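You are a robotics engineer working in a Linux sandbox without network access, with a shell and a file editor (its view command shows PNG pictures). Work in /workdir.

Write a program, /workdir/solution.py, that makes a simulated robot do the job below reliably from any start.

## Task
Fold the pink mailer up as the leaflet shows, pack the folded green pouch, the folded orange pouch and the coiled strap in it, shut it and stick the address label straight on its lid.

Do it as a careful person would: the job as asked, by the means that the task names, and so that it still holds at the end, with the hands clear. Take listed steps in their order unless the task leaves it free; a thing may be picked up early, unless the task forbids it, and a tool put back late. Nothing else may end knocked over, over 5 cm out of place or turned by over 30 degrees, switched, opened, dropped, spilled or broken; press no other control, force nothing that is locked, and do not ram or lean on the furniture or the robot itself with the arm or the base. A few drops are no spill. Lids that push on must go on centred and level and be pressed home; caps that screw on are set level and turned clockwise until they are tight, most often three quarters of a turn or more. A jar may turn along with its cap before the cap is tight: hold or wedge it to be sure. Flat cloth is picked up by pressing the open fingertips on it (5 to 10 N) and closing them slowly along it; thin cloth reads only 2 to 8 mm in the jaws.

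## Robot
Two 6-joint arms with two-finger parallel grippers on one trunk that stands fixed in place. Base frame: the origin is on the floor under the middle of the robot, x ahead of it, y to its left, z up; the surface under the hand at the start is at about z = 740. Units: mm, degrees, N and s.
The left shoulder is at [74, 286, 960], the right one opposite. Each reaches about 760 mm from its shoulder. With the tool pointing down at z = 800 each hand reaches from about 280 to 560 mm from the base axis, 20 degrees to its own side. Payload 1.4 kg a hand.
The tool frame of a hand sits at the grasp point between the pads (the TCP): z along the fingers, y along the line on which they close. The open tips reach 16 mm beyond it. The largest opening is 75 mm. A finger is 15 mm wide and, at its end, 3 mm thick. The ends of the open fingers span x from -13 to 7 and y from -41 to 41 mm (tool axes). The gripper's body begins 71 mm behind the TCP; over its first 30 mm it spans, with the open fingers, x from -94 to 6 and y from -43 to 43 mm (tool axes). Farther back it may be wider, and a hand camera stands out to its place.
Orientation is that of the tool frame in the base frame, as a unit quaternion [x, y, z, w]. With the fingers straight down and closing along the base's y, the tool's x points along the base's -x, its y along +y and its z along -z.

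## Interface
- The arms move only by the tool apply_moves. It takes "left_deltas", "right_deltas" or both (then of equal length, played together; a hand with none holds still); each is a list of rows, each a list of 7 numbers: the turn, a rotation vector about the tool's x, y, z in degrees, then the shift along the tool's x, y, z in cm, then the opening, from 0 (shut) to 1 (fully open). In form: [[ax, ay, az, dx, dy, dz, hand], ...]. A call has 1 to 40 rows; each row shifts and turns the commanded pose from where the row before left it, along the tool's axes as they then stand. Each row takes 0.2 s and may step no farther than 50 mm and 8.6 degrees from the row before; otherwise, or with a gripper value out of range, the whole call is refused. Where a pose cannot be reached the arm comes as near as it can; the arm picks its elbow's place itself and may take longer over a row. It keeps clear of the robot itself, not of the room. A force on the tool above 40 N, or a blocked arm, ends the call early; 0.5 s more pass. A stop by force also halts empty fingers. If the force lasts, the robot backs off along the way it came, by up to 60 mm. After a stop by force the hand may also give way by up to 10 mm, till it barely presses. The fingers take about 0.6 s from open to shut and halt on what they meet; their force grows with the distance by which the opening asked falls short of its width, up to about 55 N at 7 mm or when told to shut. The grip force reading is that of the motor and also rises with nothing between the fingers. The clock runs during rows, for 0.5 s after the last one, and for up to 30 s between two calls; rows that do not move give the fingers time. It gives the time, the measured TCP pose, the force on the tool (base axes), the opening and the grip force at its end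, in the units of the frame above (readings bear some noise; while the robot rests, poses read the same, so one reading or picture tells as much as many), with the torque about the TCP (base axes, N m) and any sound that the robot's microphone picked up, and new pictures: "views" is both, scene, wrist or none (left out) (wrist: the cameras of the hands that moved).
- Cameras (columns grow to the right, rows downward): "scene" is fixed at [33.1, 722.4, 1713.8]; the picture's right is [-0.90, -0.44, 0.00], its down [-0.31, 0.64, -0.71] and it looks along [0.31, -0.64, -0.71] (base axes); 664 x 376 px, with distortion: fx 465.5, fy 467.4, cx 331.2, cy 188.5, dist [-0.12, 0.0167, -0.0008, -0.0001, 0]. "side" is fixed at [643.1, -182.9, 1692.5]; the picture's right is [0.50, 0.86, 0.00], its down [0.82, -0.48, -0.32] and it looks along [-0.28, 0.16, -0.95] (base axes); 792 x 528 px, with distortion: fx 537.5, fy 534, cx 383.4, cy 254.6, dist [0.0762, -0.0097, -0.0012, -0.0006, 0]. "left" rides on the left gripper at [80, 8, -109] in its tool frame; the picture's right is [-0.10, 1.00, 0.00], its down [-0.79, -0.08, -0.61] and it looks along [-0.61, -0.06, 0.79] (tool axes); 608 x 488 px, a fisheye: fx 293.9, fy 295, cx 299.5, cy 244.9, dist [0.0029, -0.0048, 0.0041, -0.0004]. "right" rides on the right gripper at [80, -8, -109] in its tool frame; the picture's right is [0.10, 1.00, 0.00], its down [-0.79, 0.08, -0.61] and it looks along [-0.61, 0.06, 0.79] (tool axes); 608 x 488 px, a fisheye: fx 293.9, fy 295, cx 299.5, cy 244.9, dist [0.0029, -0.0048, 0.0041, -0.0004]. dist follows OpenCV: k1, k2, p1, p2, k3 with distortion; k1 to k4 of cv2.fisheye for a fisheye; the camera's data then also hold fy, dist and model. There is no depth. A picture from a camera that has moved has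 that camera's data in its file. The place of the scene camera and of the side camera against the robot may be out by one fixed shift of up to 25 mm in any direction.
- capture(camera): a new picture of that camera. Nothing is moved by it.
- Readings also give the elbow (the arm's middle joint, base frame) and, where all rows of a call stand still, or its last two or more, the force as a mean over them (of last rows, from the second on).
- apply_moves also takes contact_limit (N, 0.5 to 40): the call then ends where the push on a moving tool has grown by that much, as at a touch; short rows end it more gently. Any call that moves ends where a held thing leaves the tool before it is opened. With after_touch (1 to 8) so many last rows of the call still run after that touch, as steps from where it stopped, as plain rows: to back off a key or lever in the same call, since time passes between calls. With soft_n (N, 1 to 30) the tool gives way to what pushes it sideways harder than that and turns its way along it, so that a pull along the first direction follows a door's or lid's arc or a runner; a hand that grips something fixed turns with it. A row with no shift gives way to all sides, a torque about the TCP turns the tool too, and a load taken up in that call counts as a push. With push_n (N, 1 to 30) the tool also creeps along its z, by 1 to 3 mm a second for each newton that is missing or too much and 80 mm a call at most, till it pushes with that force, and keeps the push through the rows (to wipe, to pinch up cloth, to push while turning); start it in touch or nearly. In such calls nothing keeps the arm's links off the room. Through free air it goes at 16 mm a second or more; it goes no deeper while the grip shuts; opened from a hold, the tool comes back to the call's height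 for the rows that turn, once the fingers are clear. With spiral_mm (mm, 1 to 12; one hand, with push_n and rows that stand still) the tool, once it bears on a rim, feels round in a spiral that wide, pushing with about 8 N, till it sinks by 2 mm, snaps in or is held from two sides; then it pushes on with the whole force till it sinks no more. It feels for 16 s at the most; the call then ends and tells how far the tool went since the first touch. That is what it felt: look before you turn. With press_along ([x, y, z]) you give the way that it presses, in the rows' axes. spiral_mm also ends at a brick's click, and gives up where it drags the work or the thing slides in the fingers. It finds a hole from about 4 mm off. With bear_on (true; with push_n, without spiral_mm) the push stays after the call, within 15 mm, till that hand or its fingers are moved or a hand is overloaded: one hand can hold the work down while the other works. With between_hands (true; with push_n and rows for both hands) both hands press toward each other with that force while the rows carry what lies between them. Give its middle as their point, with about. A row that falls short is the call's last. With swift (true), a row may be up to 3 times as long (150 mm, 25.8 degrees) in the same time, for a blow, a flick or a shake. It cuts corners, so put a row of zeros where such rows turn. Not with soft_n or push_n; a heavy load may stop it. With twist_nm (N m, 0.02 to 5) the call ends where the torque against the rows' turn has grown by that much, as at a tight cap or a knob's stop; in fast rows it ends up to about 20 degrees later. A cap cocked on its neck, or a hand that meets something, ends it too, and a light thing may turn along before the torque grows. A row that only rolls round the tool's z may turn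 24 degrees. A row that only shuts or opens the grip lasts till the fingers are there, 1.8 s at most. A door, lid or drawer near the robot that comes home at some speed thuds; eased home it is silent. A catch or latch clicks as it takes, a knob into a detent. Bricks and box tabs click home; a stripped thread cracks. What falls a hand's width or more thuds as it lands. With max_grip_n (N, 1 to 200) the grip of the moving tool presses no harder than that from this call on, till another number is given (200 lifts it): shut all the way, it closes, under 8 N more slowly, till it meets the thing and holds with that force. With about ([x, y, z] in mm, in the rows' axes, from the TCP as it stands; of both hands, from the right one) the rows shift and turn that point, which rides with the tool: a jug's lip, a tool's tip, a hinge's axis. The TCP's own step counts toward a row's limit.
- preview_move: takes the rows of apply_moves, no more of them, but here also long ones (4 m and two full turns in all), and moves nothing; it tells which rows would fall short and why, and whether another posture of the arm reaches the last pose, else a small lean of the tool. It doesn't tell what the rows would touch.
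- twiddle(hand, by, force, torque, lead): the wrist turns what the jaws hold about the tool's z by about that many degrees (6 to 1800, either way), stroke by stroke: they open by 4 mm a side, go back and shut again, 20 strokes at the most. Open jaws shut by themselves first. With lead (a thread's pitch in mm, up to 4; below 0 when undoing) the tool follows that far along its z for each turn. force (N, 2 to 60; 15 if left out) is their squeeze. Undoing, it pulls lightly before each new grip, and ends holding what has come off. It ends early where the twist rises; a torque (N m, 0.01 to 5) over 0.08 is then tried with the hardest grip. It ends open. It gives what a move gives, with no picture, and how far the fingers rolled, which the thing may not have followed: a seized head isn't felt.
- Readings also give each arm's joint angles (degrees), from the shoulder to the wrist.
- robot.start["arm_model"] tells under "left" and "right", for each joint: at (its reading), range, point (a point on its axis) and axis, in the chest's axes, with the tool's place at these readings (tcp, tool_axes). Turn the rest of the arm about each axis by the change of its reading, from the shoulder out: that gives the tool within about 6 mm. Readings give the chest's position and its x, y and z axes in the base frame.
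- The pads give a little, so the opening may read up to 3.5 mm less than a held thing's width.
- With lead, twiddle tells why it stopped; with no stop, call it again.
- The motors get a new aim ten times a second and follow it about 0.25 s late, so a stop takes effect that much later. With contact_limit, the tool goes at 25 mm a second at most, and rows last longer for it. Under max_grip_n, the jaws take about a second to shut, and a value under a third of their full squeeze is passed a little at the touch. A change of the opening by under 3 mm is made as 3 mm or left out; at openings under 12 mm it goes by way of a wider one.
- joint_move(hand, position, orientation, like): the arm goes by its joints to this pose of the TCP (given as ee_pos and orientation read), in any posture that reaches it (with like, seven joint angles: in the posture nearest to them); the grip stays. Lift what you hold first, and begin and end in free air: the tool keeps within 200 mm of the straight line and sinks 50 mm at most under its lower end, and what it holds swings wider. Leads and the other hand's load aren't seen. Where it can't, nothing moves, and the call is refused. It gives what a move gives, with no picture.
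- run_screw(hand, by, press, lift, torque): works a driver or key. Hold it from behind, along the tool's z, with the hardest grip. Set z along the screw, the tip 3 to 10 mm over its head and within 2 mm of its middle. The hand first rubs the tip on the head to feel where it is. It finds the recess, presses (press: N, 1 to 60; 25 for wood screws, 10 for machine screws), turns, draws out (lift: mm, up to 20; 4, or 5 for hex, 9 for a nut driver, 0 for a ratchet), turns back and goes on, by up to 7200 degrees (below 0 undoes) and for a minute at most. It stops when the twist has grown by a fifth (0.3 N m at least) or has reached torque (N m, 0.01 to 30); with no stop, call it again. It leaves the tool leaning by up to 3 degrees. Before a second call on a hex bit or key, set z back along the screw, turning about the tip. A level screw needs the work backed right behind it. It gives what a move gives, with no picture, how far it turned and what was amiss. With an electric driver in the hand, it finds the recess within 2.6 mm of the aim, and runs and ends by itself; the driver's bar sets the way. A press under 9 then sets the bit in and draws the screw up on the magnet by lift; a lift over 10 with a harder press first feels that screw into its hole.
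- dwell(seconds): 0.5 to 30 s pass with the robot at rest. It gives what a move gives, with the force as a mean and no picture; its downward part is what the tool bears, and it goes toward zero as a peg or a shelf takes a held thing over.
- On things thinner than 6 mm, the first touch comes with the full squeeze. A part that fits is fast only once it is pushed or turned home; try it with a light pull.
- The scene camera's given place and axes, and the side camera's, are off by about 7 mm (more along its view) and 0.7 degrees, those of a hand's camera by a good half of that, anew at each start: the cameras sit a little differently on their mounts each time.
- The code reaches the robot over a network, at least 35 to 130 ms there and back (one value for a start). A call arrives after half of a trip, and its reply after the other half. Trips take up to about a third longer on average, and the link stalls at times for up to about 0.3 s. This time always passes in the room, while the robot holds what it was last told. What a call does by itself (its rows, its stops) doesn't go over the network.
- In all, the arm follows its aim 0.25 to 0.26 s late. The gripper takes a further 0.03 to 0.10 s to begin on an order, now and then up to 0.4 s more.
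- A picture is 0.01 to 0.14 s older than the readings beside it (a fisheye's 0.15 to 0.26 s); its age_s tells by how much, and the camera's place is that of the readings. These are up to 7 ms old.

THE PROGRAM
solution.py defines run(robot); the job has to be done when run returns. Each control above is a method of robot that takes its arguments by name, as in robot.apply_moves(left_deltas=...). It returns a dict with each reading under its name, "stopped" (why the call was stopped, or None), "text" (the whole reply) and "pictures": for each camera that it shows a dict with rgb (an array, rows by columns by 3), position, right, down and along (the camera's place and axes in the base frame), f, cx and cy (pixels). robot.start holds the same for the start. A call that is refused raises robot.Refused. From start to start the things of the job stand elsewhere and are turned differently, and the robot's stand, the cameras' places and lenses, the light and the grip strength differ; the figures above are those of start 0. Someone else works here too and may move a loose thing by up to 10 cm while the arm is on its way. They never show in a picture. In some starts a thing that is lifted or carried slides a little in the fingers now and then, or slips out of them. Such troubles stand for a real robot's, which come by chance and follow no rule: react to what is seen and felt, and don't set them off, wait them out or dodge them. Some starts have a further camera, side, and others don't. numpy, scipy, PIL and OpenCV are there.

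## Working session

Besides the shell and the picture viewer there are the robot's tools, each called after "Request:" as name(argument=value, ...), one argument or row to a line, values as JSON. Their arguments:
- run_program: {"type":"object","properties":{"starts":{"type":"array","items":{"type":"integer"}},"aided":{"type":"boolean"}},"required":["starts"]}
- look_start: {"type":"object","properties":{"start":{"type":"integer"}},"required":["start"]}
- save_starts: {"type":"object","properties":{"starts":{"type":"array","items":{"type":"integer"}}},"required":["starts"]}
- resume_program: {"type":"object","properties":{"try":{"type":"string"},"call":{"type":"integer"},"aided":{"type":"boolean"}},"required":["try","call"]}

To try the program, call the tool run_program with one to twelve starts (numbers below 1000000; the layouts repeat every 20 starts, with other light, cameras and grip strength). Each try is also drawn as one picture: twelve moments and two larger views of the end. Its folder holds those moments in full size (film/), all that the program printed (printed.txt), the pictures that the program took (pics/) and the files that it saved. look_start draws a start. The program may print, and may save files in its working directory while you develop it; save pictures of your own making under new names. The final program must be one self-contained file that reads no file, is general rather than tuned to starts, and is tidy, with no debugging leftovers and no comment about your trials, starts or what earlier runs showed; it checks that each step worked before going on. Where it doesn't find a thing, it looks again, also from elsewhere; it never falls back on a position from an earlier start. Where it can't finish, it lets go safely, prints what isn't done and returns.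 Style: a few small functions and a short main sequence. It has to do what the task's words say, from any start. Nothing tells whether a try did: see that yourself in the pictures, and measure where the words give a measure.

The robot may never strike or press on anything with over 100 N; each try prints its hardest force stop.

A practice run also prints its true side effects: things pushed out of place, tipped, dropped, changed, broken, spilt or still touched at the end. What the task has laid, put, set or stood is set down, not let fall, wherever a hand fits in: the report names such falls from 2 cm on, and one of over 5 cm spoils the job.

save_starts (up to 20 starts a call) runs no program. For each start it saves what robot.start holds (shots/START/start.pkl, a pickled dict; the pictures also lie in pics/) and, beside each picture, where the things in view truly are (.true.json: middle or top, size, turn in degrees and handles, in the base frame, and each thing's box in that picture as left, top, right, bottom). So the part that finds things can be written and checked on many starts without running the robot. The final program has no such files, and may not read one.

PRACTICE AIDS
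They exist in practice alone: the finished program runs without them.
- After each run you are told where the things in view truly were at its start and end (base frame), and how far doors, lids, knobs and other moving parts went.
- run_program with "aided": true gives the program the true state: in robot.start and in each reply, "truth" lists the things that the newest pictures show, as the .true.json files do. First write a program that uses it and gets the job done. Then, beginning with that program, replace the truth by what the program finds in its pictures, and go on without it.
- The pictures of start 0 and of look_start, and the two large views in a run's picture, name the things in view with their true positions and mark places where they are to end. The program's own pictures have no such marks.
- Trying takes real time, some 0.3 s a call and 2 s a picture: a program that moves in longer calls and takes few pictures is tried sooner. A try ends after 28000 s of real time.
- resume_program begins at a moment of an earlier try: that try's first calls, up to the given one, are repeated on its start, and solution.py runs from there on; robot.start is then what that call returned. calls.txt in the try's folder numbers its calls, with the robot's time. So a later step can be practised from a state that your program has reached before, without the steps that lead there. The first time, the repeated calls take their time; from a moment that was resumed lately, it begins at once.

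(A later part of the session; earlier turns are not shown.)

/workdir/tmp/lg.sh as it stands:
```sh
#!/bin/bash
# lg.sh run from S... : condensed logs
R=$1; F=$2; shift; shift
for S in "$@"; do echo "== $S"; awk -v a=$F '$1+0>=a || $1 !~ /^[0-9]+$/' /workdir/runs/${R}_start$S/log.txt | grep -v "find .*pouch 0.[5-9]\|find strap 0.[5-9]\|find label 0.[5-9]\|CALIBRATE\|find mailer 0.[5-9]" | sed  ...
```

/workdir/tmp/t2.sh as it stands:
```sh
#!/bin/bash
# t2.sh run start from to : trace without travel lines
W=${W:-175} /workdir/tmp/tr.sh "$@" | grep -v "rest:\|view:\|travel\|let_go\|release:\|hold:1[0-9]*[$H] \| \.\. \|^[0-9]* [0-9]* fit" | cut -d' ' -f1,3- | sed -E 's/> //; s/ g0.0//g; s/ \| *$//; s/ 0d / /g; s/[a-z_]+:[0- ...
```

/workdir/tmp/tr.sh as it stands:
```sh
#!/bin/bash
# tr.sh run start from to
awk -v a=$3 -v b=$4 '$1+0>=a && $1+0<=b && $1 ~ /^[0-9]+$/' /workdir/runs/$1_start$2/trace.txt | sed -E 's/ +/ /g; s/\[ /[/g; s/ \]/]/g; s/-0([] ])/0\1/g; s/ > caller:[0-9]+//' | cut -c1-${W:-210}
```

```bash
cd /workdir; cat src/f_close.py
```

```text
# ---------------------------------------------------------------- the lid

def lid_frame(lid):
    return hinge(np.r_[0, LID_HINGE], X, lid)


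def lid_point(lid, radius, off=0):
    """(v, z) of a point on the lid, this far from its hinge and off its outer face."""
    return LID_HINGE + radius * polar(lid + 90) + off * polar(lid)


def tuck_point(lid, tuck, radius, off):
    return lid_point(lid, LID_LENGTH) + radius * polar(lid + tuck + 90) + off * polar(lid + tuck)


def fold_wing(job, s):
    def at(angle, off=5, force=0, radius=38):
        c, n = polar(angle)
        radial, onward = np.array([c, -n, 0]), np.array([-n, -c, 0])
        point = place(lid_frame(job.angles["lid"] + c * force * 4), np.r_[85, LID_HINGE] + 54 * Z + radius * radial - off * onward)
        along = slant(np.interp(angle, (0, 150), (52, 56)), np.interp(angle, (-20, 0, 70, 160), (0, 8, 45, 85)))
        return job.way(s, point, along, force=force * onward)
    grab(job, -s)
    job.travel(s, at(90, 90, radius=60))
    job.go(s, at(0, 16, radius=95), at(0, 16))
    job.push(s, [at(a, 5, min(2.8, a / 8)) for a in range(0, 161, 10)], 70)
    job.wait(2.5, s)
    job.push(s, [at(a) for a in (135, 110, 85, 65)] + [at(60, 30, radius=80)], 90, 1.2)
    job.angles["wing", s] = 93
    ungrab(job, -s)
    job.rest(-s)
    job.look(s, {("wing", s): (0, 110), "lid": (-25, 25)})


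def drag(job, box):
    """Slide the tray by the hand that holds its front wall."""
    way = unloaded(job.arms[LEFT].goal)
    moved = way._replace(pose=box @ inv(job.box) @ way.pose)
    job.go(LEFT, way, moved, moved._replace(load=wrench(moved.pose, -12 * Z)), speed=50, spin=15)
    job.box = box


def crease_tuck(job):
    """Pinch the tuck and turn it about its crease."""
    def at(tuck, lid, gap=0, moment=0, back=0):
        frame = lid_frame(job.angles["lid"] + lid) @ hinge(np.array([0, 56.6, 171.9]), X, tuck)
        way = job.way(RIGHT, place(frame, (58, 56.6, 203.9 + back)), frame[:3, :3] @ lean(20), OUT, gap, (0, moment / 0.11, 0))
        lever = (place(job.box @ frame, (58, 56.6, 171.9)) - place(way.pose, TIP)) / 1000
        return way._replace(load=way.load + np.r_[0, 0, 0, job.box[:3, 0] * moment + np.cross(lever, way.load[:3])])
    grab(job, LEFT)
    job.travel(RIGHT, job.way(RIGHT, (150, -20, 250), lean(20, 35), OUT, 60))
    job.go(RIGHT, at(45, -15, 60, back=75), at(25, -3, 60, back=45), at(20, 0, 60))
    job.go(RIGHT, *[at(20, 0)] * 5, max_grip_n=15)
    if job.gap(RIGHT) > 0.8:
        job.push(RIGHT, [at(tuck, lid, moment=0.19) for tuck, lid in ((40, -3), (65, -8), (88, -16), (108, -26))], 100, 1, 30)
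        job.wait(2)
        job.push(RIGHT, [at(85, -10, moment=0.08), at(65, -3), at(65, -3, 40), at(65, -3, 40, back=45)], 100, 1, 30)
    else:
        job.go(RIGHT, at(20, 0, 60), at(25, -3, 60, back=45), at(45, -15, 60, back=75))
    job.go(RIGHT, job.way(RIGHT, (140, -50, 230), lean(25, 35), OUT), max_grip_n=200)
    ungrab(job, LEFT)
    job.rest(LEFT)
    job.look(RIGHT, {"tuck": (0, 110), "lid": (-25, 25)})


def nose(job, lid, tuck, force, forward, off=2.5, radius=12, u=10, inward=18, gap=30, tilt=0):
    """The fingertip nearer the robot on the tuck's outer face."""
    R = rot(X, forward)
    return job.way(RIGHT, (u, *tuck_point(lid, tuck, radius, off)), R @ lean(inward), R @ OUT, gap,
                   -force * np.r_[0, polar(tilt)[::-1]], -Y)


def bend_tuck(job):
    """Press the tuck far over, so that it stays square to the lid."""
    def at(lid, tuck, force, off=3.5, radius=40):
        lid += lean_back
        return nose(job, lid, tuck, force, np.interp(lid + tuck, (60, 150), (25, 62)), off, radius, 35, 22, 0, 90 - lid - tuck)
    start, lean_back = job.angles["tuck"], job.angles["lid"] + 4
    grab(job, LEFT)
    if job.box[0, 3] < 405:
        drag(job, flat(420, job.box[1, 3], -90))
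    job.travel(RIGHT, job.way(RIGHT, (140, -40, 235), lean(25, 35), OUT))
    job.go(RIGHT, at(-4, start, 0, 30, 50), at(-4, start, 0, 12))
    job.push(RIGHT, [at(np.interp(a, (58, 80, 100, 150), (-4, 5, 3, -13)), a, min(4.6, (a - start) * 0.09))
                     for a in np.linspace(start, 155, 11)])
    job.wait(2.5)
    job.push(RIGHT, [at(-6, 130, 1), at(-4, 105, 0), at(-4, 85, 0), at(-4, 80, 0, 20)], 70)
    job.go(RIGHT, job.way(RIGHT, (140, -40, 215), lean(25, 35), OUT))
    ungrab(job, LEFT)
    job.rest(LEFT)
    job.look(RIGHT, {"tuck": (30, 120), "lid": (-25, 25)})
    job.done.add("tuck")


def shut_lid(job):
    """Lower the lid with one finger on it and one on the tuck, steer the tuck inside, and press the lid home."""
    def wedge(lid, tuck, on_lid, on_tuck, force, off=2.5):
        a, b = lid_point(lid, LID_LENGTH - on_lid, off), tuck_point(lid, tuck, on_tuck, off)
        R = rot(X, np.degrees(np.arctan2(*(a - b)[::-1])))
        return job.way(RIGHT, (10, *(a + b) / 2), R @ lean(18), R @ OUT, np.linalg.norm(a - b), (0, 0, -force))

    def top(lid, force, forward=-5, off=2.5):
        return job.way(RIGHT, (10, *lid_point(lid, LID_LENGTH - 30, off)), rot(X, forward) @ lean(18), OUT, 50, (0, 0, -force), Y)

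    lid, tuck = job.angles["lid"], job.angles["tuck"]
    if lid < 25:
        job.travel(RIGHT, job.way(RIGHT, (130, -10, 215), lean(20, 22), OUT, 30))
        job.go(RIGHT, nose(job, lid, tuck, 0, 22, 18))
        job.go(RIGHT, nose(job, lid, tuck, 0, 22), nose(job, lid + 3, tuck + 4, 5, 21, tilt=14),
               nose(job, max(10, lid + 8), tuck + 10, 5, 17, tilt=10), nose(job, max(20, lid + 10), tuck + 8, 4.3, 11, tilt=3), speed=30)
        job.go(RIGHT, nose(job, max(30, lid + 12), tuck + 5, 3.2, 5), wedge(42, tuck + 3, 20, 20, 2.4), wedge(50, tuck + 3, 20, 20, 2), speed=40)
    else:
        way = wedge(min(lid, 55), tuck, 34, 34, 0, 6)
        job.travel(RIGHT, withdrawn(way, 60))
        job.go(RIGHT, way, speed=60)
    job.go(RIGHT, wedge(50, tuck, 34, 34, 1, 4), wedge(50, tuck, 36, 36, 1.5), speed=30)
    job.go(RIGHT, wedge(52, 105, 36, 36, 1.8), wedge(54, 118, 36, 36, 1.8), speed=30)
    job.go(RIGHT, wedge(62, 118, 35, 33, 2.2), wedge(69, 114, 35, 29, 2.2), speed=30)
    job.go(RIGHT, wedge(72, 112, 35, 28, 3.2), wedge(77, 106, 33, 21, 3.4), speed=20)
    job.go(RIGHT, top(77, 3.2, 20), top(78, 3.2, 0), speed=20)
    job.go(RIGHT, top(84, 3.5), top(90, 4), speed=20)
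    job.go(RIGHT, top(90, 14), speed=30)
    job.wait(1.5)
    job.go(RIGHT, top(90, 0), top(90, 0, off=75))
    job.angles.update(lid=90, tuck=90)
    job.look(RIGHT, {"lid": (0, 92), "tuck": (30, 120)})


def close_mailer(job):
    """Fold the wings and the tuck in, and shut the lid."""
    for s in (LEFT, RIGHT):
        until(job, "fold a wing", lambda: job.angles["wing", s] > 78, fold_wing, s)
    until(job, "crease the tuck", lambda: job.angles["tuck"] > 35, crease_tuck)
    until(job, "fold the tuck", lambda: "tuck" in job.done and job.angles["tuck"] > 68, bend_tuck)
    until(job, "shut the lid", lambda: job.angles["lid"] > 85, shut_lid, tries=4)
    job.angles.update({"lid": 90, "tuck": 90, ("wing", RIGHT): 90, ("wing", LEFT): 90})
    job.fixed.update(CREASES)


# ---------------------------------------------------------------- the label

LABEL_PLACE = flat(19, 0, 0, 0)
LID_TOP = 63.0
Pinch = namedtuple("Pinch", "camera pitch turn")


def label_way(job, frame, pinch, v, z, gap=0):
    """The left hand at the near end of a label, one finger over it and one under."""
    R = rot(X, -pinch.pitch) @ rot(Z, pinch.turn)
    return job.way(LEFT, (0, v, z), R @ Y, R @ (pinch.camera * X), gap, frame=frame)


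def press_way(job, u, v, z, force=0, box=None):
    return job.way(RIGHT, (u, v, z), lean(35, -5), OUT, force=(0, 0, -force), frame=box)


def plan_label(job):
    """A pinch that reaches the label on its feeder, and a pose of the mailer in which it reaches the lid."""
    left, right = job.arms[LEFT], job.arms[RIGHT]
    pinches = [Pinch(*p) for p in block((1, -1), (32, 37, 42), (0, 10, -10, 20, -20))]
    pinches = [p for p in pinches if all(left.reaches(label_way(job, job.things["label"], p, v, z), 4) for v, z in ((-29, 75), (-50, 100)))]
    moves = block((0, 20, 40, 60, 80), (0, -8, -16, -24, -32, -40, 8, 16))

    def cost(option):
        pinch, (ahead, turn) = option
        return (pinch.pitch - 32) / 4 + abs(pinch.turn) / 4 + ahead / 30 + abs(turn) / 8 + (ahead > 0 or turn != 0)

    for pinch, (ahead, turn) in sorted(itertools.product(pinches, moves), key=cost):
        box = job.box @ flat(0, ahead + abs(turn) * 1.2, turn, 0)
        if (job.table.intrusion([(-110, 130, -60, 80)], box) == 0 and right.reaches(press_way(job, 25, 35, LID_TOP, box=box), 6)
                and all(left.reaches(label_way(job, box @ LABEL_PLACE, pinch, v, z), 7) for v, z in ((-15, 115), (-27, 68), (-50, 72)))):
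            return pinch, box
    raise Trouble("the label cannot be brought to the lid")


def push_mailer(job):
    """Push the shut mailer by its front wall with both hands, to where the label can be laid on it."""
    box = plan_label(job)[1]

    def both(*steps):
        return {s: [job.way(s, (78, v, z), lean(24, 18), OUT, frame=frame) for v, z, frame in steps] for s in job.arms}

    job.move(both((-78, 105, job.box), (-76, 28, job.box)))
    job.move(both(*[(-60, 28, blend(job.box, box, t)) for t in np.linspace(0, 1, 4)], (-57, 28, box)), 50, 15)
    job.box = box
    job.move(both((-76, 30, box), (-78, 105, box)))
    job.rest(LEFT)
    job.look(RIGHT)


def see_label(job):
    """Measure the label on its feeder from close above."""
    for _ in range(3):
        label = job.things["label"]
        toward = (job.arms[LEFT].points[0] - label[:3, 3]) * (1, 1, 0)
        ways = (job.way(LEFT, (back, 0, 165), lean(leaning), OUT, 75, frame=flat(*label[:2, 3], np.degrees(np.arctan2(toward[1], toward[0])) + 180 + turn))
                for turn in (0, -35, -70) for leaning, back in ((10, 10), (25, 55), (40, 100)))
        way = next((way for way in ways if job.arms[LEFT].reaches(way, 6)), None)
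        if way:
            job.travel(LEFT, way, max_grip_n=200)
            score, job.things["label"] = find_exactly("label", [job.view(LEFT)], label, 130)
            if score > 0.4 and apart(label, job.things["label"])[0] < 40:
                return
        if not way or score < 0.4:
            locate(job, "label")
    raise Trouble("the label is not seen clearly")


def take_label(job, pinch):
    """Pinch the end that hangs over the feeder and peel the label off."""
    def at(v, z, gap=0):
        return label_way(job, job.things["label"], pinch, v, z, gap)
    job.travel(LEFT, at(-45, 140, 24))
    job.go(LEFT, at(-52, 82, 24))
    job.go(LEFT, at(-45, 76, 24), at(-29, 75, 24), speed=40)
    job.go(LEFT, *[at(-29, 75)] * 5, max_grip_n=30)
    job.go(LEFT, at(-31, 90), at(-35, 115), speed=20)
    job.go(LEFT, at(-35, 150), speed=40)


def label_in_hand(job, pinch):
    """How the label hangs in the fingers over the lid, seen by the other hand, against how it should."""
    job.travel(RIGHT, job.way(RIGHT, (95, 45, 150), lean(12), OUT, 75))
    frame = job.box @ LABEL_PLACE @ pose(rot(X, -pinch.pitch - 4), (0, -15, 125)) @ flat(0, 29, 0, -LOOKS["label"].height)
    score, seen = find("label", [job.view(RIGHT)], frame, 24, 1.5, np.arange(-30, 31, 1.5), 1)
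    if score < 0.3:
        raise Trouble("the label is not in the fingers")
    return inv(frame) @ seen


def stick_label(job):
    """Lay the label on the lid far end first, hold it there while the fingers let go, and press it on."""
    see_label(job)
    pinch, _ = plan_label(job)
    take_label(job, pinch)
    frame = job.box @ LABEL_PLACE

    def at(v, z, gap=0):
        return label_way(job, frame, pinch, v, z, gap)

    job.travel(RIGHT, job.way(RIGHT, (170, 45, 150), lean(12), OUT, 75))
    job.travel(LEFT, at(-15, 150))
    job.go(LEFT, at(-15, 125))
    slip = label_in_hand(job, pinch)
    frame = frame @ inv(flat(slip[0, 3], np.clip(slip[1, 3], -6, 6), yaw_of(slip), 0))
    job.go(RIGHT, press_way(job, 130, 40, 110))
    job.go(LEFT, at(-15, 108), speed=60)
    job.go(LEFT, at(-15, 101 + (pinch.pitch - 32)), at(-21, 88), at(-26, 76), at(-27, 68), speed=20)
    job.done.add("label laid")
    job.go(RIGHT, press_way(job, 25, 25, 90), press_way(job, 25, 25, 70))
    job.go(RIGHT, press_way(job, 25, 25, 61), press_way(job, 25, 25, 61, 8), speed=30)
    job.go(LEFT, at(-26, 70, 8), at(-25, 72, 12), at(-25, 72, 12), at(-52, 72, 12), speed=20)
    job.go(LEFT, at(-45, 125, 12))
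    job.rest(LEFT)
    for u, v in ((0, 30), (38, 30), (19, 0), (0, -30), (38, -30)):
        job.go(RIGHT, raised(job.arms[RIGHT].goal, 0), raised(job.arms[RIGHT].goal, 12), press_way(job, u, v, 72),
               press_way(job, u, v, 62), press_way(job, u, v, 61, 7), speed=45)
    release(job, RIGHT, 70)
    job.look(RIGHT)


def label_is_on(job):
    """Whether the label is seen lying straight on the lid."""
    if "label laid" not in job.done:
        return False
    job.travel(RIGHT, job.way(RIGHT, (50, 0, 140), lean(15), OUT, 75))
    plane = job.box @ LABEL_PLACE @ pose(p=(0, 0, LID_TOP - LOOKS["label"].height))
    score, seen = find("label", [job.view(RIGHT)], plane, 30, 1.5, np.arange(-30, 31, 1.5), 1)
    job.rest(RIGHT)
    if score < 0.3 or abs(yaw_of(inv(plane) @ seen)) > 10:
        raise Trouble("the label does not lie straight on the lid")
    return True


def label_mailer(job):
    """Stick the address label on the lid."""
    until(job, "bring the mailer within reach", lambda: apart(plan_label(job)[1], job.box)[0] < 1, push_mailer)
    until(job, "stick the label on", lambda: label_is_on(job), stick_label)


def pack(job):
    """Pack the green pouch, the orange pouch and the strap."""
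    for name in ITEMS:
        until(job, f"pack the {name}", lambda: name in job.done, pack_item, name, tries=4)


STAGES = (survey, make_room, fold_walls, fold_sides, pack, close_mailer, label_mailer)


def run(robot):
    cv2.setNumThreads(1)
    job, left = Job(robot), list(STAGES)
    try:
        while left:
            left[0](job)
            left.pop(0)
        print("The mailer is folded, packed, shut and labelled.")
    except Trouble as trouble:
        print(f"Stopped: {trouble}. Not done: {', '.join(stage.__name__.replace('_', ' ') for stage in left)}.")
        try:
            job.let_go()
        except Trouble as further:
            print(f"The hands could not be drawn back fully: {further}.")
```

Request:
resume_program(
  try="073_start4",
  call=291,
  aided=true,
)

```text
start 4: the program ran to its end; ended at 923 s after 234 calls; force stops 0; side effects: coiled strap was let fall 3 cm into its place; picture: runs/080_start4/film.png
truly, at the start (base frame, mm): pink mailer middle [447.0, 64.0, 741.0], turned -76.0 degrees; folded green pouch middle [686.0, -60.0, 749.0], turned 18.0 degrees; pink mailer inside top [451.0, 65.0, 743.0], turned -76.0 degrees; folded orange pouch middle [635.0, -327.0, 749.0], turned 23.0 degrees; coiled strap middle [368.0, -267.0, 749.0], turned -122.0 degrees; address label middle [580.0, 397.0, 815.0], turned -115.0 degrees; pink mailer right front ear middle [393.0, -71.0, 741.0], turned to -0.0 degrees (shut 90.0, open 0.0); pink mailer front wall middle [363.0, 42.0, 741.0], turned to 0.0 degrees (shut 90.0, open 0.0); pink mailer left front ear middle [335.0, 156.0, 741.0], turned to -0.0 degrees (shut 90.0, open 0.0); pink mailer right outer wall middle [479.0, -59.0, 741.0], turned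 to -0.0 degrees (shut 90.0, open 0.0); pink mailer right wall top middle [487.0, -92.0, 741.0], turned to 0.0 degrees (shut 90.0, open 0.0); pink mailer right inner wall middle [495.0, -124.0, 741.0], turned to 0.0 degrees (shut 90.0, open 0.0); pink mailer left outer wall middle [416.0, 186.0, 741.0], turned to -0.0 degrees (shut 90.0, open 0.0); pink mailer left wall top middle [407.0, 219.0, 741.0], turned to 0.0 degrees (shut 90.0, open 0.0); pink mailer left inner wall middle [399.0, 251.0, 741.0], turned to 0.0 degrees (shut 90.0, open 0.0); pink mailer right back ear middle [559.0, -29.0, 741.0], turned to 0.0 degrees (shut 90.0, open 0.0)
truly, at the end (base frame, mm): pink mailer middle [391.0, 20.0, 741.0], turned -80.0 degrees; folded green pouch middle [406.0, 61.0, 752.0], turned 101.0 degrees; pink mailer inside top [395.0, 20.0, 743.0], turned -80.0 degrees; folded orange pouch middle [391.0, 48.0, 770.0], turned 104.0 degrees; coiled strap middle [429.0, -13.0, 752.0], turned 56.0 degrees; address label middle [580.0, 397.0, 815.0], turned -115.0 degrees; pink mailer left wall top middle [374.0, 111.0, 803.0], turned to 84.0 degrees (shut 90.0, open 0.0); pink mailer left lid wing middle [419.0, 112.0, 861.0], turned to 87.6 degrees (shut 90.0, open 0.0); pink mailer right wall top middle [408.0, -71.0, 803.0], turned to 85.6 degrees (shut 90.0, open 0.0); pink mailer left outer wall middle [374.0, 114.0, 772.0], turned to 89.6 degrees (shut 90.0, open 0.0); pink mailer left inner wall middle [375.0, 107.0, 773.0], turned to 95.3 degrees (shut 90.0, open 0.0); pink mailer right lid wing middle [449.0, -55.0, 861.0], turned to 91.3 degrees (shut 90.0, open 0.0); pink mailer right outer wall middle [409.0, -75.0, 772.0], turned to 89.6 degrees (shut 90.0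, open 0.0); pink mailer right inner wall middle [407.0, -68.0, 773.0], turned to 93.7 degrees (shut 90.0, open 0.0); pink mailer front wall middle [336.0, 9.0, 772.0], turned to 89.7 degrees (shut 90.0, open 0.0); pink mailer tuck flap middle [443.0, 29.0, 928.0], turned to 60.7 degrees (shut 90.0, open 0.0)
truly, parts that move: pink mailer right front ear turns from 90 (shut) to 0 (open) degrees: -0 at the start, -0 to 90 on the way, 89.5 at the end; pink mailer front wall turns from 90 (shut) to 0 (open) degrees: 0 at the start, 0 to 89.9 on the way, 89.7 at the end; pink mailer left front ear turns from 90 (shut) to 0 (open) degrees: -0 at the start, -0 to 90.2 on the way, 89.5 at the end; pink mailer right outer wall turns from 90 (shut) to 0 (open) degrees: -0 at the start, -0 to 90.4 on the way, 89.6 at the end; pink mailer right wall top turns from 90 (shut) to 0 (open) degrees: 0 at the start, 0 to 98.5 on the way, 85.6 at the end; pink mailer right inner wall turns from 90 (shut) to 0 (open) degrees: 0 at the start, 0 to 102.8 on the way, 93.7 at the end; pink mailer left outer wall turns from 90 (shut) to 0 (open) degrees: -0 at the start, -0 to 90.4 on the way, 89.6 at the end; pink mailer left wall top turns from 90 (shut) to 0 (open) degrees: 0 at the start, 0 to 97.9 on the way, 84 at the end
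Stopped: could not crease the tuck. Not done: close mailer, label mailer.
```

```bash
cd /workdir; tmp/lg.sh 080 290 4; W=200 tmp/t2.sh 080 4 316 385 | grep "raise_side\|seat_side"
```

```text
== 4
291 494 ROLL_SIDE -1
291 494 PROP_SIDE -1 -> (381,19,-81) err(4,-2,-1) front=84 back=70 Rtop=0 Rinn=11[8] Rfe=87 Rbe=86 Lout=41 Ltop=0 Linn=16 Lfe=86 Lbe=86
324 563 SEAT_SIDE -1
329 574 .. seat_side:1622 ['heard: click, click']
336 584 look (385,16,-81) err(6,1,-1) front=90 back=90 Ltop=90[84] Linn=90[95]
336 584 ROLL_SIDE 1
336 584 PROP_SIDE 1 -> (381,18,-81) err(4,-2,-1) Rout=41 Rtop=6 Rinn=8
365 645 SEAT_SIDE 1
370 655 .. seat_side:1622 ['heard: click, click']
377 666 look (385,17,-82) err(7,-1,-2) back=92
377 666 PACK_ITEM green pouch
383 675 picked green pouch 0.76 (487,-326,27) err(-14,-4,-3) (487,-326,-153) (14, 10, 0, 75) 45.5
388 684 .. pack_item:1227 ['the right forearm leant on something, up to 4 N']
395 691 look (384,18,-82) err(6,-2,-2)
395 691 PACK_ITEM orange pouch
402 701 picked orange pouch 0.71 (626,-341,20) err(-13,-10,-3) (626,-341,-160) (22, 10, 0, 75) 45.5
414 717 look (384,18,-82) err(6,-2,-2)
414 717 PACK_ITEM strap
421 728 picked strap 0.74 (369,-326,-154) err(6,-9,-77) (369,-326,146) (14, 0, 0, 75) 39.1
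426 738 .. pack_item:1227 ['the right forearm leant on something, up to 5 N']
427 741 .. pack_item:1229 ['the right forearm leant on something, up to 5 N']
433 746 look (386,18,-81) err(6,-2,-2)
433 746 FOLD_WING -1 -> (390,15,-82) err(6,-1,-1)
447 775 FOLD_WING -1 -> (392,13,-83) err(7,-2,-2) lid=-2 Lwing=93[88]
461 804 FOLD_WING 1 -> (391,14,-82) err(5,-3,-2) Rwing=93
475 832 CREASE_TUCK -> (390,12,-82) err(7,-2,-2) lid=-3
491 864 CREASE_TUCK -> (391,13,-82) err(7,-2,-2)
505 889 CREASE_TUCK -> (391,13,-82) err(7,-2,-2) lid=-7
525 923 END cpu 6 (391,13,-82) err(7,-2,-2) tuck=0[61]

318 raise_side:1590 | l [-181 26 75] e[-2 -2 2] F[-1 1 0] | Lout=38.5
319 raise_side:1591 | l [-81 24 109] e[1 -4 2] 1d F[-1 0 0] | Linn=21.7 front=87 Ltop=4.8 Lout=88.2 Lbe=89 back=86
320 raise_side:1594 | r [37 -20 1] e[-1 -4 -2] 1d F[3 0 23] | l [-91 25 81] e[7 -3 9] 2d F[0 0 2] g16.6 | Linn=22.9 Ltop=5.9 Lout=90.4 Lbe=90 Lfe=90
321 raise_side:1594 | r [36 -19 1] e[-2 -3 -2] 1d F[4 -1 23] | l [-89 23 73] e[6 -5 6] 2d F[-2 1 5] g24.6 | Ltop=13.9 Linn=33.0
322 raise_side:1594 | r [38 -20 1] e[0 -4 -2] 1d F[1 0 21] | l [-89 24 66] e[3 -4 4] 1d F[-2 -1 8] g25.3 | Ltop=27.4 Linn=39.5
323 raise_side:1594 | r [43 -21 -1] e[5 -5 -3] 1d F[-1 -1 22] | l [-95 24 50] e[-6 -4 -5] 2d F[-1 0 8] g25.1 | Ltop=83.9 Lout=85.5 Lbe=89 Linn=39.1 Lfe=89
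324 raise_side:1594 | r [42 -22 -1] e[4 -6 -4] 1d F[0 0 22] | l [-81 23 39] e[-7 -5 -4] 2d F[-1 -1 0] g56.1 | Ltop=84.1 Lout=90.3 Lbe=90 Linn=29.5 Lfe=90
325 seat_side:1614 | r [41 -20 0] e[3 -4 -3] 1d F[1 -1 22] | l [-76 30 22] e[4 0 4] 1d F[-1 0 2] g35.2 | Linn=52.4 Lbe=89 Lout=89.2 Ltop=97.7 Lfe=89
326 seat_side:1616 | r [41 -16 3] e[3 0 0] F[0 1 9] | Linn=52.5 Ltop=97.9
327 seat_side:1618 | l [-88 31 23] e[5 1 5] 1d F[3 0 1] g8.5 | Lout=90.0 Linn=111.2 Lbe=90 Ltop=68.9 Lfe=90 front=86 Rout=0.3 box=(383, 22, -80, 0)
328 seat_side:1620 | l [-91 31 21] e[2 1 8] 2d F[0 -4 18] g8.5 | Linn=110.9 Ltop=69.1
329 .. seat_side:1622 ['heard: click, click']
329 seat_side:1622 | l [-92 31 17] e[1 1 4] 2d F[1 -2 13] g9.2 | Lout=89.7 Linn=99.5 Ltop=80.9 front=87 back=87
330 seat_side:1625 | l [-85 28 16] e[-3 -2 -2] 1d F[-3 0 0] g30.4 | Linn=95.3 Lout=89.6 Ltop=84.0 front=88 back=88
331 seat_side:1626 | l [-84 29 91] e[-2 -1 -2] 1d F[2 2 -1] g30.4
359 raise_side:1590 | r [183 27 70] e[3 -1 -2] F[0 -3 0]
360 raise_side:1591 | r [83 25 104] e[0 -3 -4] 1d F[2 2 0] | Rinn=15.7 Rtop=10.4 Rout=90.4
361 raise_side:1594 | r [90 28 83] e[-9 0 11] 3d F[1 0 3] g16.3 | l [-40 -19 3] e[-2 -3 1] 1d F[-2 1 23] | Rinn=20.1 Rtop=14.5 Rbe=90
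362 raise_side:1594 | r [90 27 73] e[-6 -1 6] 2d F[3 1 6] g25.1 | l [-39 -20 3] e[-1 -4 1] F[-5 -1 23] | Rtop=23.5 Rinn=23.3
363 raise_side:1594 | r [90 26 63] e[-2 -2 1] 1d F[1 1 6] g28.1 | l [-40 -20 3] e[-2 -4 1] 1d F[-3 -1 23] | Rtop=45.7 Rinn=24.1 Rfe=90
364 raise_side:1594 | r [96 25 49] e[6 -3 -6] 2d F[2 -2 8] g25.8 | l [-46 -21 2] e[-8 -5 -1] 2d F[0 0 22] | Rtop=92.8 Rout=87.2 Rbe=89 Rinn=26.2 Rfe=89
365 raise_side:1594 | r [83 26 36] e[8 -2 -7] 2d F[1 0 2] g55.9 | l [-44 -20 3] e[-6 -4 0] 1d F[-1 -1 23] | Rtop=95.2 Rout=90.3 Rbe=90 Rinn=18.2 Rfe=90
366 seat_side:1614 | r [81 31 21] e[2 1 3] 1d F[1 0 2] g35.0 | l [-44 -21 2] e[-6 -5 -1] 1d F[-1 -1 24] | Rinn=52.5 Rout=89.4 Rtop=98.5
367 seat_side:1616 | l [-40 -18 4] e[-2 -2 1] F[-1 -2 11]
368 seat_side:1618 | r [93 34 21] e[0 4 3] 1d F[0 1 2] g8.5 | Rout=89.8 Rinn=102.8 Rtop=77.5 box=(385, 24, -80, 0)
369 seat_side:1620 | r [93 32 18] e[0 2 5] 1d F[0 -3 17] g8.5 | Rout=89.7
370 .. seat_side:1622 ['heard: click, click']
370 seat_side:1622 | r [93 31 16] e[0 1 3] 1d F[0 -4 13] g9.2 | Rinn=99.8 Rtop=80.5
371 seat_side:1625 | r [87 32 17] e[4 2 -1] F[0 0 0] g29.9 | Rinn=93.8 Rout=89.6 Rtop=85.6
372 seat_side:1626 | r [85 29 87] e[2 -1 -6] 1d F[-1 1 -2] g29.9
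```

View /workdir/runs/080_start4/film.png

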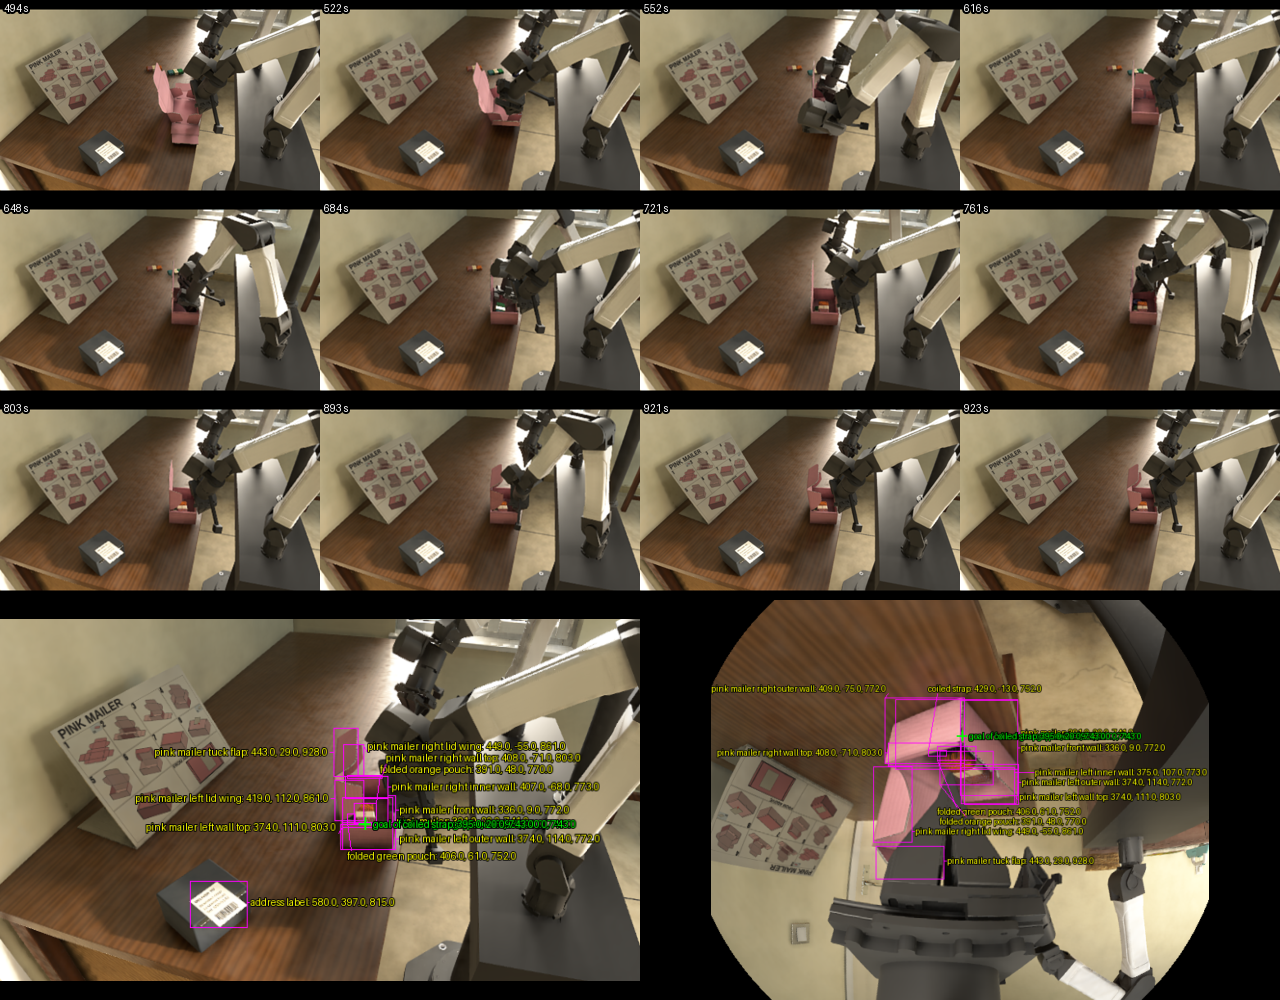

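```bash
cd /workdir; W=200 tmp/t2.sh 080 4 383 490 | cut -c1-190; grep -n "^ITEMS" -A6 src/*.py | grep -v main.py
```

```text
383 pick:1145 | r [358 46 8] e[1 1 3] F[0 -1 1] g45.5
383 picked green pouch 0.76 (487,-326,27) err(-14,-4,-3) (487,-326,-153) (14, 10, 0, 75) 45.5
384 pack_item:1220 | r [357 41 28] e[0 -4 -4] 1d F[1 1 -1] g45.5
386 pack_item:1224 | r [-13 -11 94] e[2 -1 0] F[2 -3 -1] g45.5
387 pack_item:1226 | r [-17 7 40] e[-2 4 7] 1d F[-1 0 1] g45.5 | lid=0
388 .. pack_item:1227 ['the right forearm leant on something, up to 4 N']
388 pack_item:1227 | r [-28 20 33] e[-13 17 20] 5d F[0 0 2] g45.5 | box=(385, 24, -80, 2)
389 pack_item:1229 | r [-11 0 35] e[4 -3 -8] 1d F[1 -1 -1] g55.7 | lid=-1 box=(385, 24, -80, 0)
390 pack_item:1230 | r [-3 -10 100] e[2 -1 -5] 1d F[1 -1 0] g58.7
395 look (384,18,-82) err(6,-2,-2)
395 PACK_ITEM orange pouch
400 pick:1142 | r [395 183 34] e[4 3 8] 1d F[1 6 0] g74.5
401 pick:1143 | r [393 183 13] e[2 3 6] 1d F[0 1 1] g74.5
402 pick:1145 | r [394 181 9] e[2 1 3] F[1 2 0] g45.5
402 picked orange pouch 0.71 (626,-341,20) err(-13,-10,-3) (626,-341,-160) (22, 10, 0, 75) 45.5
403 pack_item:1220 | r [392 177 27] e[0 -3 -6] 1d F[1 5 -1] g45.5
405 pack_item:1224 | r [-13 -9 96] e[2 1 1] F[2 -3 0] g45.5
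406 pack_item:1226 | r [-14 4 54] e[1 1 1] 1d F[-1 -1 0] g45.5
407 pack_item:1227 | r [-14 4 34] e[1 1 2] 1d F[0 1 0] g45.5
408 pack_item:1229 | r [-13 2 57] e[2 -1 -4] 1d F[0 1 0] g55.4
409 pack_item:1230 | r [-4 -9 102] e[1 0 -4] 1d F[-2 2 -1] g60.0
414 look (384,18,-82) err(6,-2,-2)
414 PACK_ITEM strap
419 pick:1142 | r [339 -61 29] e[1 2 3] F[-1 -1 1] g75.0
420 pick:1143 | r [339 -61 8] e[0 2 3] F[0 0 0] g75.0
421 pick:1145 | r [339 -63 7] e[0 0 1] F[0 0 -1] g39.1
421 picked strap 0.74 (369,-326,-154) err(6,-9,-77) (369,-326,146) (14, 0, 0, 75) 39.1
422 pack_item:1220 | r [339 -64 30] e[1 -2 -1] F[0 0 -1] g39.1
424 pack_item:1224 | r [50 -10 94] e[2 0 0] F[-1 2 0] g39.1
425 pack_item:1226 | r [45 9 42] e[-3 6 9] 1d F[1 0 0] g39.1 | box=(386, 24, -80, 0)
426 .. pack_item:1227 ['the right forearm leant on something, up to 5 N']
426 pack_item:1227 | r [34 27 36] e[-14 24 24] 6d F[1 0 2] g39.1 | lid=-2 box=(387, 25, -79, 1)
427 .. pack_item:1229 ['the right forearm leant on something, up to 5 N']
427 pack_item:1229 | r [47 5 40] e[-1 2 -2] 1d F[-2 4 -1] g49.0 | box=(387, 25, -79, 0)
428 pack_item:1230 | r [59 -10 101] e[1 -1 -4] 1d F[1 0 -1] g60.0
433 look (386,18,-81) err(6,-2,-2)
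433 FOLD_WING -1
435 grab:1264 | r [57 -55 43] e[1 2 1] 1d F[0 0 2] g30.1
436 grab:1265 | r [56 -55 43] e[0 2 1] 1d F[-1 1 1] g2.5 | front=90 lid=-1 box=(389, 24, -80, 0)
437 grab:1268 | r [59 -56 41] e[3 1 -1] 1d F[0 -2 15] g2.5
439 fold_wing:1685 | l [-132 76 117] e[-9 3 1] 1d F[-4 1 0] | Lwing=-1 box=(391, 22, -81, 0)
440 fold_wing:1686 | r [58 -59 41] e[2 -2 -1] 1d F[0 2 13] g2.5 | l [-46 57 133] e[5 8 15] 4d F[-2 -1 -1] | lid=0 box=(390, 22, -81, 0)
441 wait:758 | l [-46 58 133] e[5 8 15] 4d F[-1 0 0]
442 fold_wing:1688 | r [60 -57 41] e[4 0 -1] 1d F[0 -1 13] g2.5 | l [-150 3 119] e[1 1 3] F[1 2 0]
443 ungrab:1273 | r [90 -61 76] e[2 -4 -4] 1d F[-1 1 -2] g35.6
447 look (390,15,-82) err(6,-1,-1)
447 FOLD_WING -1
449 grab:1264 | r [58 -54 44] e[2 2 2] 1d F[-1 1 0] g30.1 | back=90
450 grab:1265 | r [57 -56 43] e[1 1 1] F[-1 1 1] g2.5 | box=(392, 22, -81, 0)
451 grab:1268 | r [59 -57 41] e[3 0 -1] 1d F[-1 1 15] g2.5
453 fold_wing:1685 | l [-124 72 120] e[-1 0 4] 1d F[-1 0 1] | Lwing=0
454 fold_wing:1686 | r [57 -60 41] e[1 -3 -1] 1d F[-2 3 11] g2.5 | l [-50 52 128] e[1 4 10] 2d F[-2 -3 0] | Lwing=155 lid=-6 box=(393, 21, -82, 0)
455 wait:758 | l [-50 53 128] e[1 5 10] 2d F[-1 -2 0]
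456 fold_wing:1688 | r [59 -57 41] e[3 -1 -1] 1d F[0 0 14] g2.5 | l [-150 1 117] e[1 -1 2] 1d F[1 2 -1] | Lwing=88
457 ungrab:1273 | r [91 -58 77] e[2 -1 -3] 1d F[0 0 -1] g35.6 | box=(393, 20, -81, 0)
461 look (392,13,-83) err(7,-2,-2) lid=-2 Lwing=93[88]
461 FOLD_WING 1
463 grab:1264 | l [-56 -57 45] e[0 0 3] F[0 0 1] g29.7
464 grab:1265 | l [-56 -57 45] e[0 0 3] F[-1 0 2] g2.5 | box=(392, 20, -81, 0)
465 grab:1268 | l [-60 -56 43] e[-4 1 1] 1d F[-1 -1 15] g2.5 | box=(393, 20, -81, 0)
467 fold_wing:1685 | r [125 73 112] e[2 -1 -4] F[1 3 -1]
468 fold_wing:1686 | r [50 57 129] e[-1 6 10] 2d F[3 -4 1] | l [-59 -58 42] e[-3 -2 0] 1d F[-2 1 13] g2.5 | Rwing=161 lid=-7 box=(393, 20, -80, 0)
469 wait:758 | r [50 57 129] e[-1 7 11] 2d F[2 -2 1]
470 fold_wing:1688 | r [152 5 116] e[1 1 -2] F[-1 3 -2] | l [-59 -56 42] e[-3 1 0] 1d F[-1 0 12] g2.5 | Rwing=91
471 ungrab:1273 | l [-87 -58 82] e[2 -1 1] F[0 1 0] g35.4
475 look (391,14,-82) err(5,-3,-2) Rwing=93
475 CREASE_TUCK
477 grab:1264 | l [-57 -58 46] e[-1 -1 4] F[0 1 1] g29.7
478 grab:1265 | l [-56 -58 46] e[0 -1 4] 1d F[-1 1 1] g2.5 | lid=-1 box=(391, 20, -80, 0)
479 grab:1268 | l [-59 -57 44] e[-3 0 2] 1d F[0 0 14] g2.5
481 crease_tuck:1712 | r [57 47 205] e[-1 -1 3] 1d F[-1 1 1] g60.3
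482 crease_tuck:1713 | r [57 44 204] e[-1 -4 2] F[-1 -1 1] g2.5 | tuck=17 lid=1
483 crease_tuck:1715 | r [57 73 168] e[-1 -2 3] 1d F[1 -5 2] g2.5 | l [-59 -58 43] e[-3 -1 1] 1d F[-1 2 14] g2.5 | tuck=103 front=89 lid=-16
484 wait:758 | r [57 73 168] e[-1 -2 3] 1d F[1 -4 1] g2.5
485 crease_tuck:1717 | r [58 -2 208] e[0 1 -1] F[-1 2 0] g39.6 | l [-59 -56 43] e[-3 0 1] 1d F[-2 0 16] g2.5 | front=90 tuck=57
486 crease_tuck:1720 | r [141 -51 227] e[1 -1 -3] F[0 0 -3] | lid=-4 box=(392, 20, -80, 0)
487 ungrab:1273 | l [-86 -56 82] e[2 0 1] F[1 0 -1] g36.6 | box=(391, 20, -80, 0)
src/d_place.py:5:ITEMS = {"green pouch": Item((48, 23), -25, CARD), "orange pouch": Item((48, 23), -25, CARD + 18),
src/d_place.py-6-         "strap": Item((20, 20), 48, CARD)}
src/d_place.py-7-# Room that the card and the low hands take up in the mailer's frame, as (u0, u1, v0, v1).
src/d_place.py-8-FLAT_ROOM = [(-270, 270, -70, 105), (-155, 155, 105, 225), (-92, 250, 225, 298)]
src/d_place.py-9-FOLDING_ROOM = [(-340, 340, -185, -50), (-314, 314, -50, 15), (-278, 278, 15, 205)]
src/d_place.py-10-ITEM_ROOM = [(-262, 262, -140, 305)]
src/d_place.py-11-FEEDER = (-60, 60, -16, 102)
--
```

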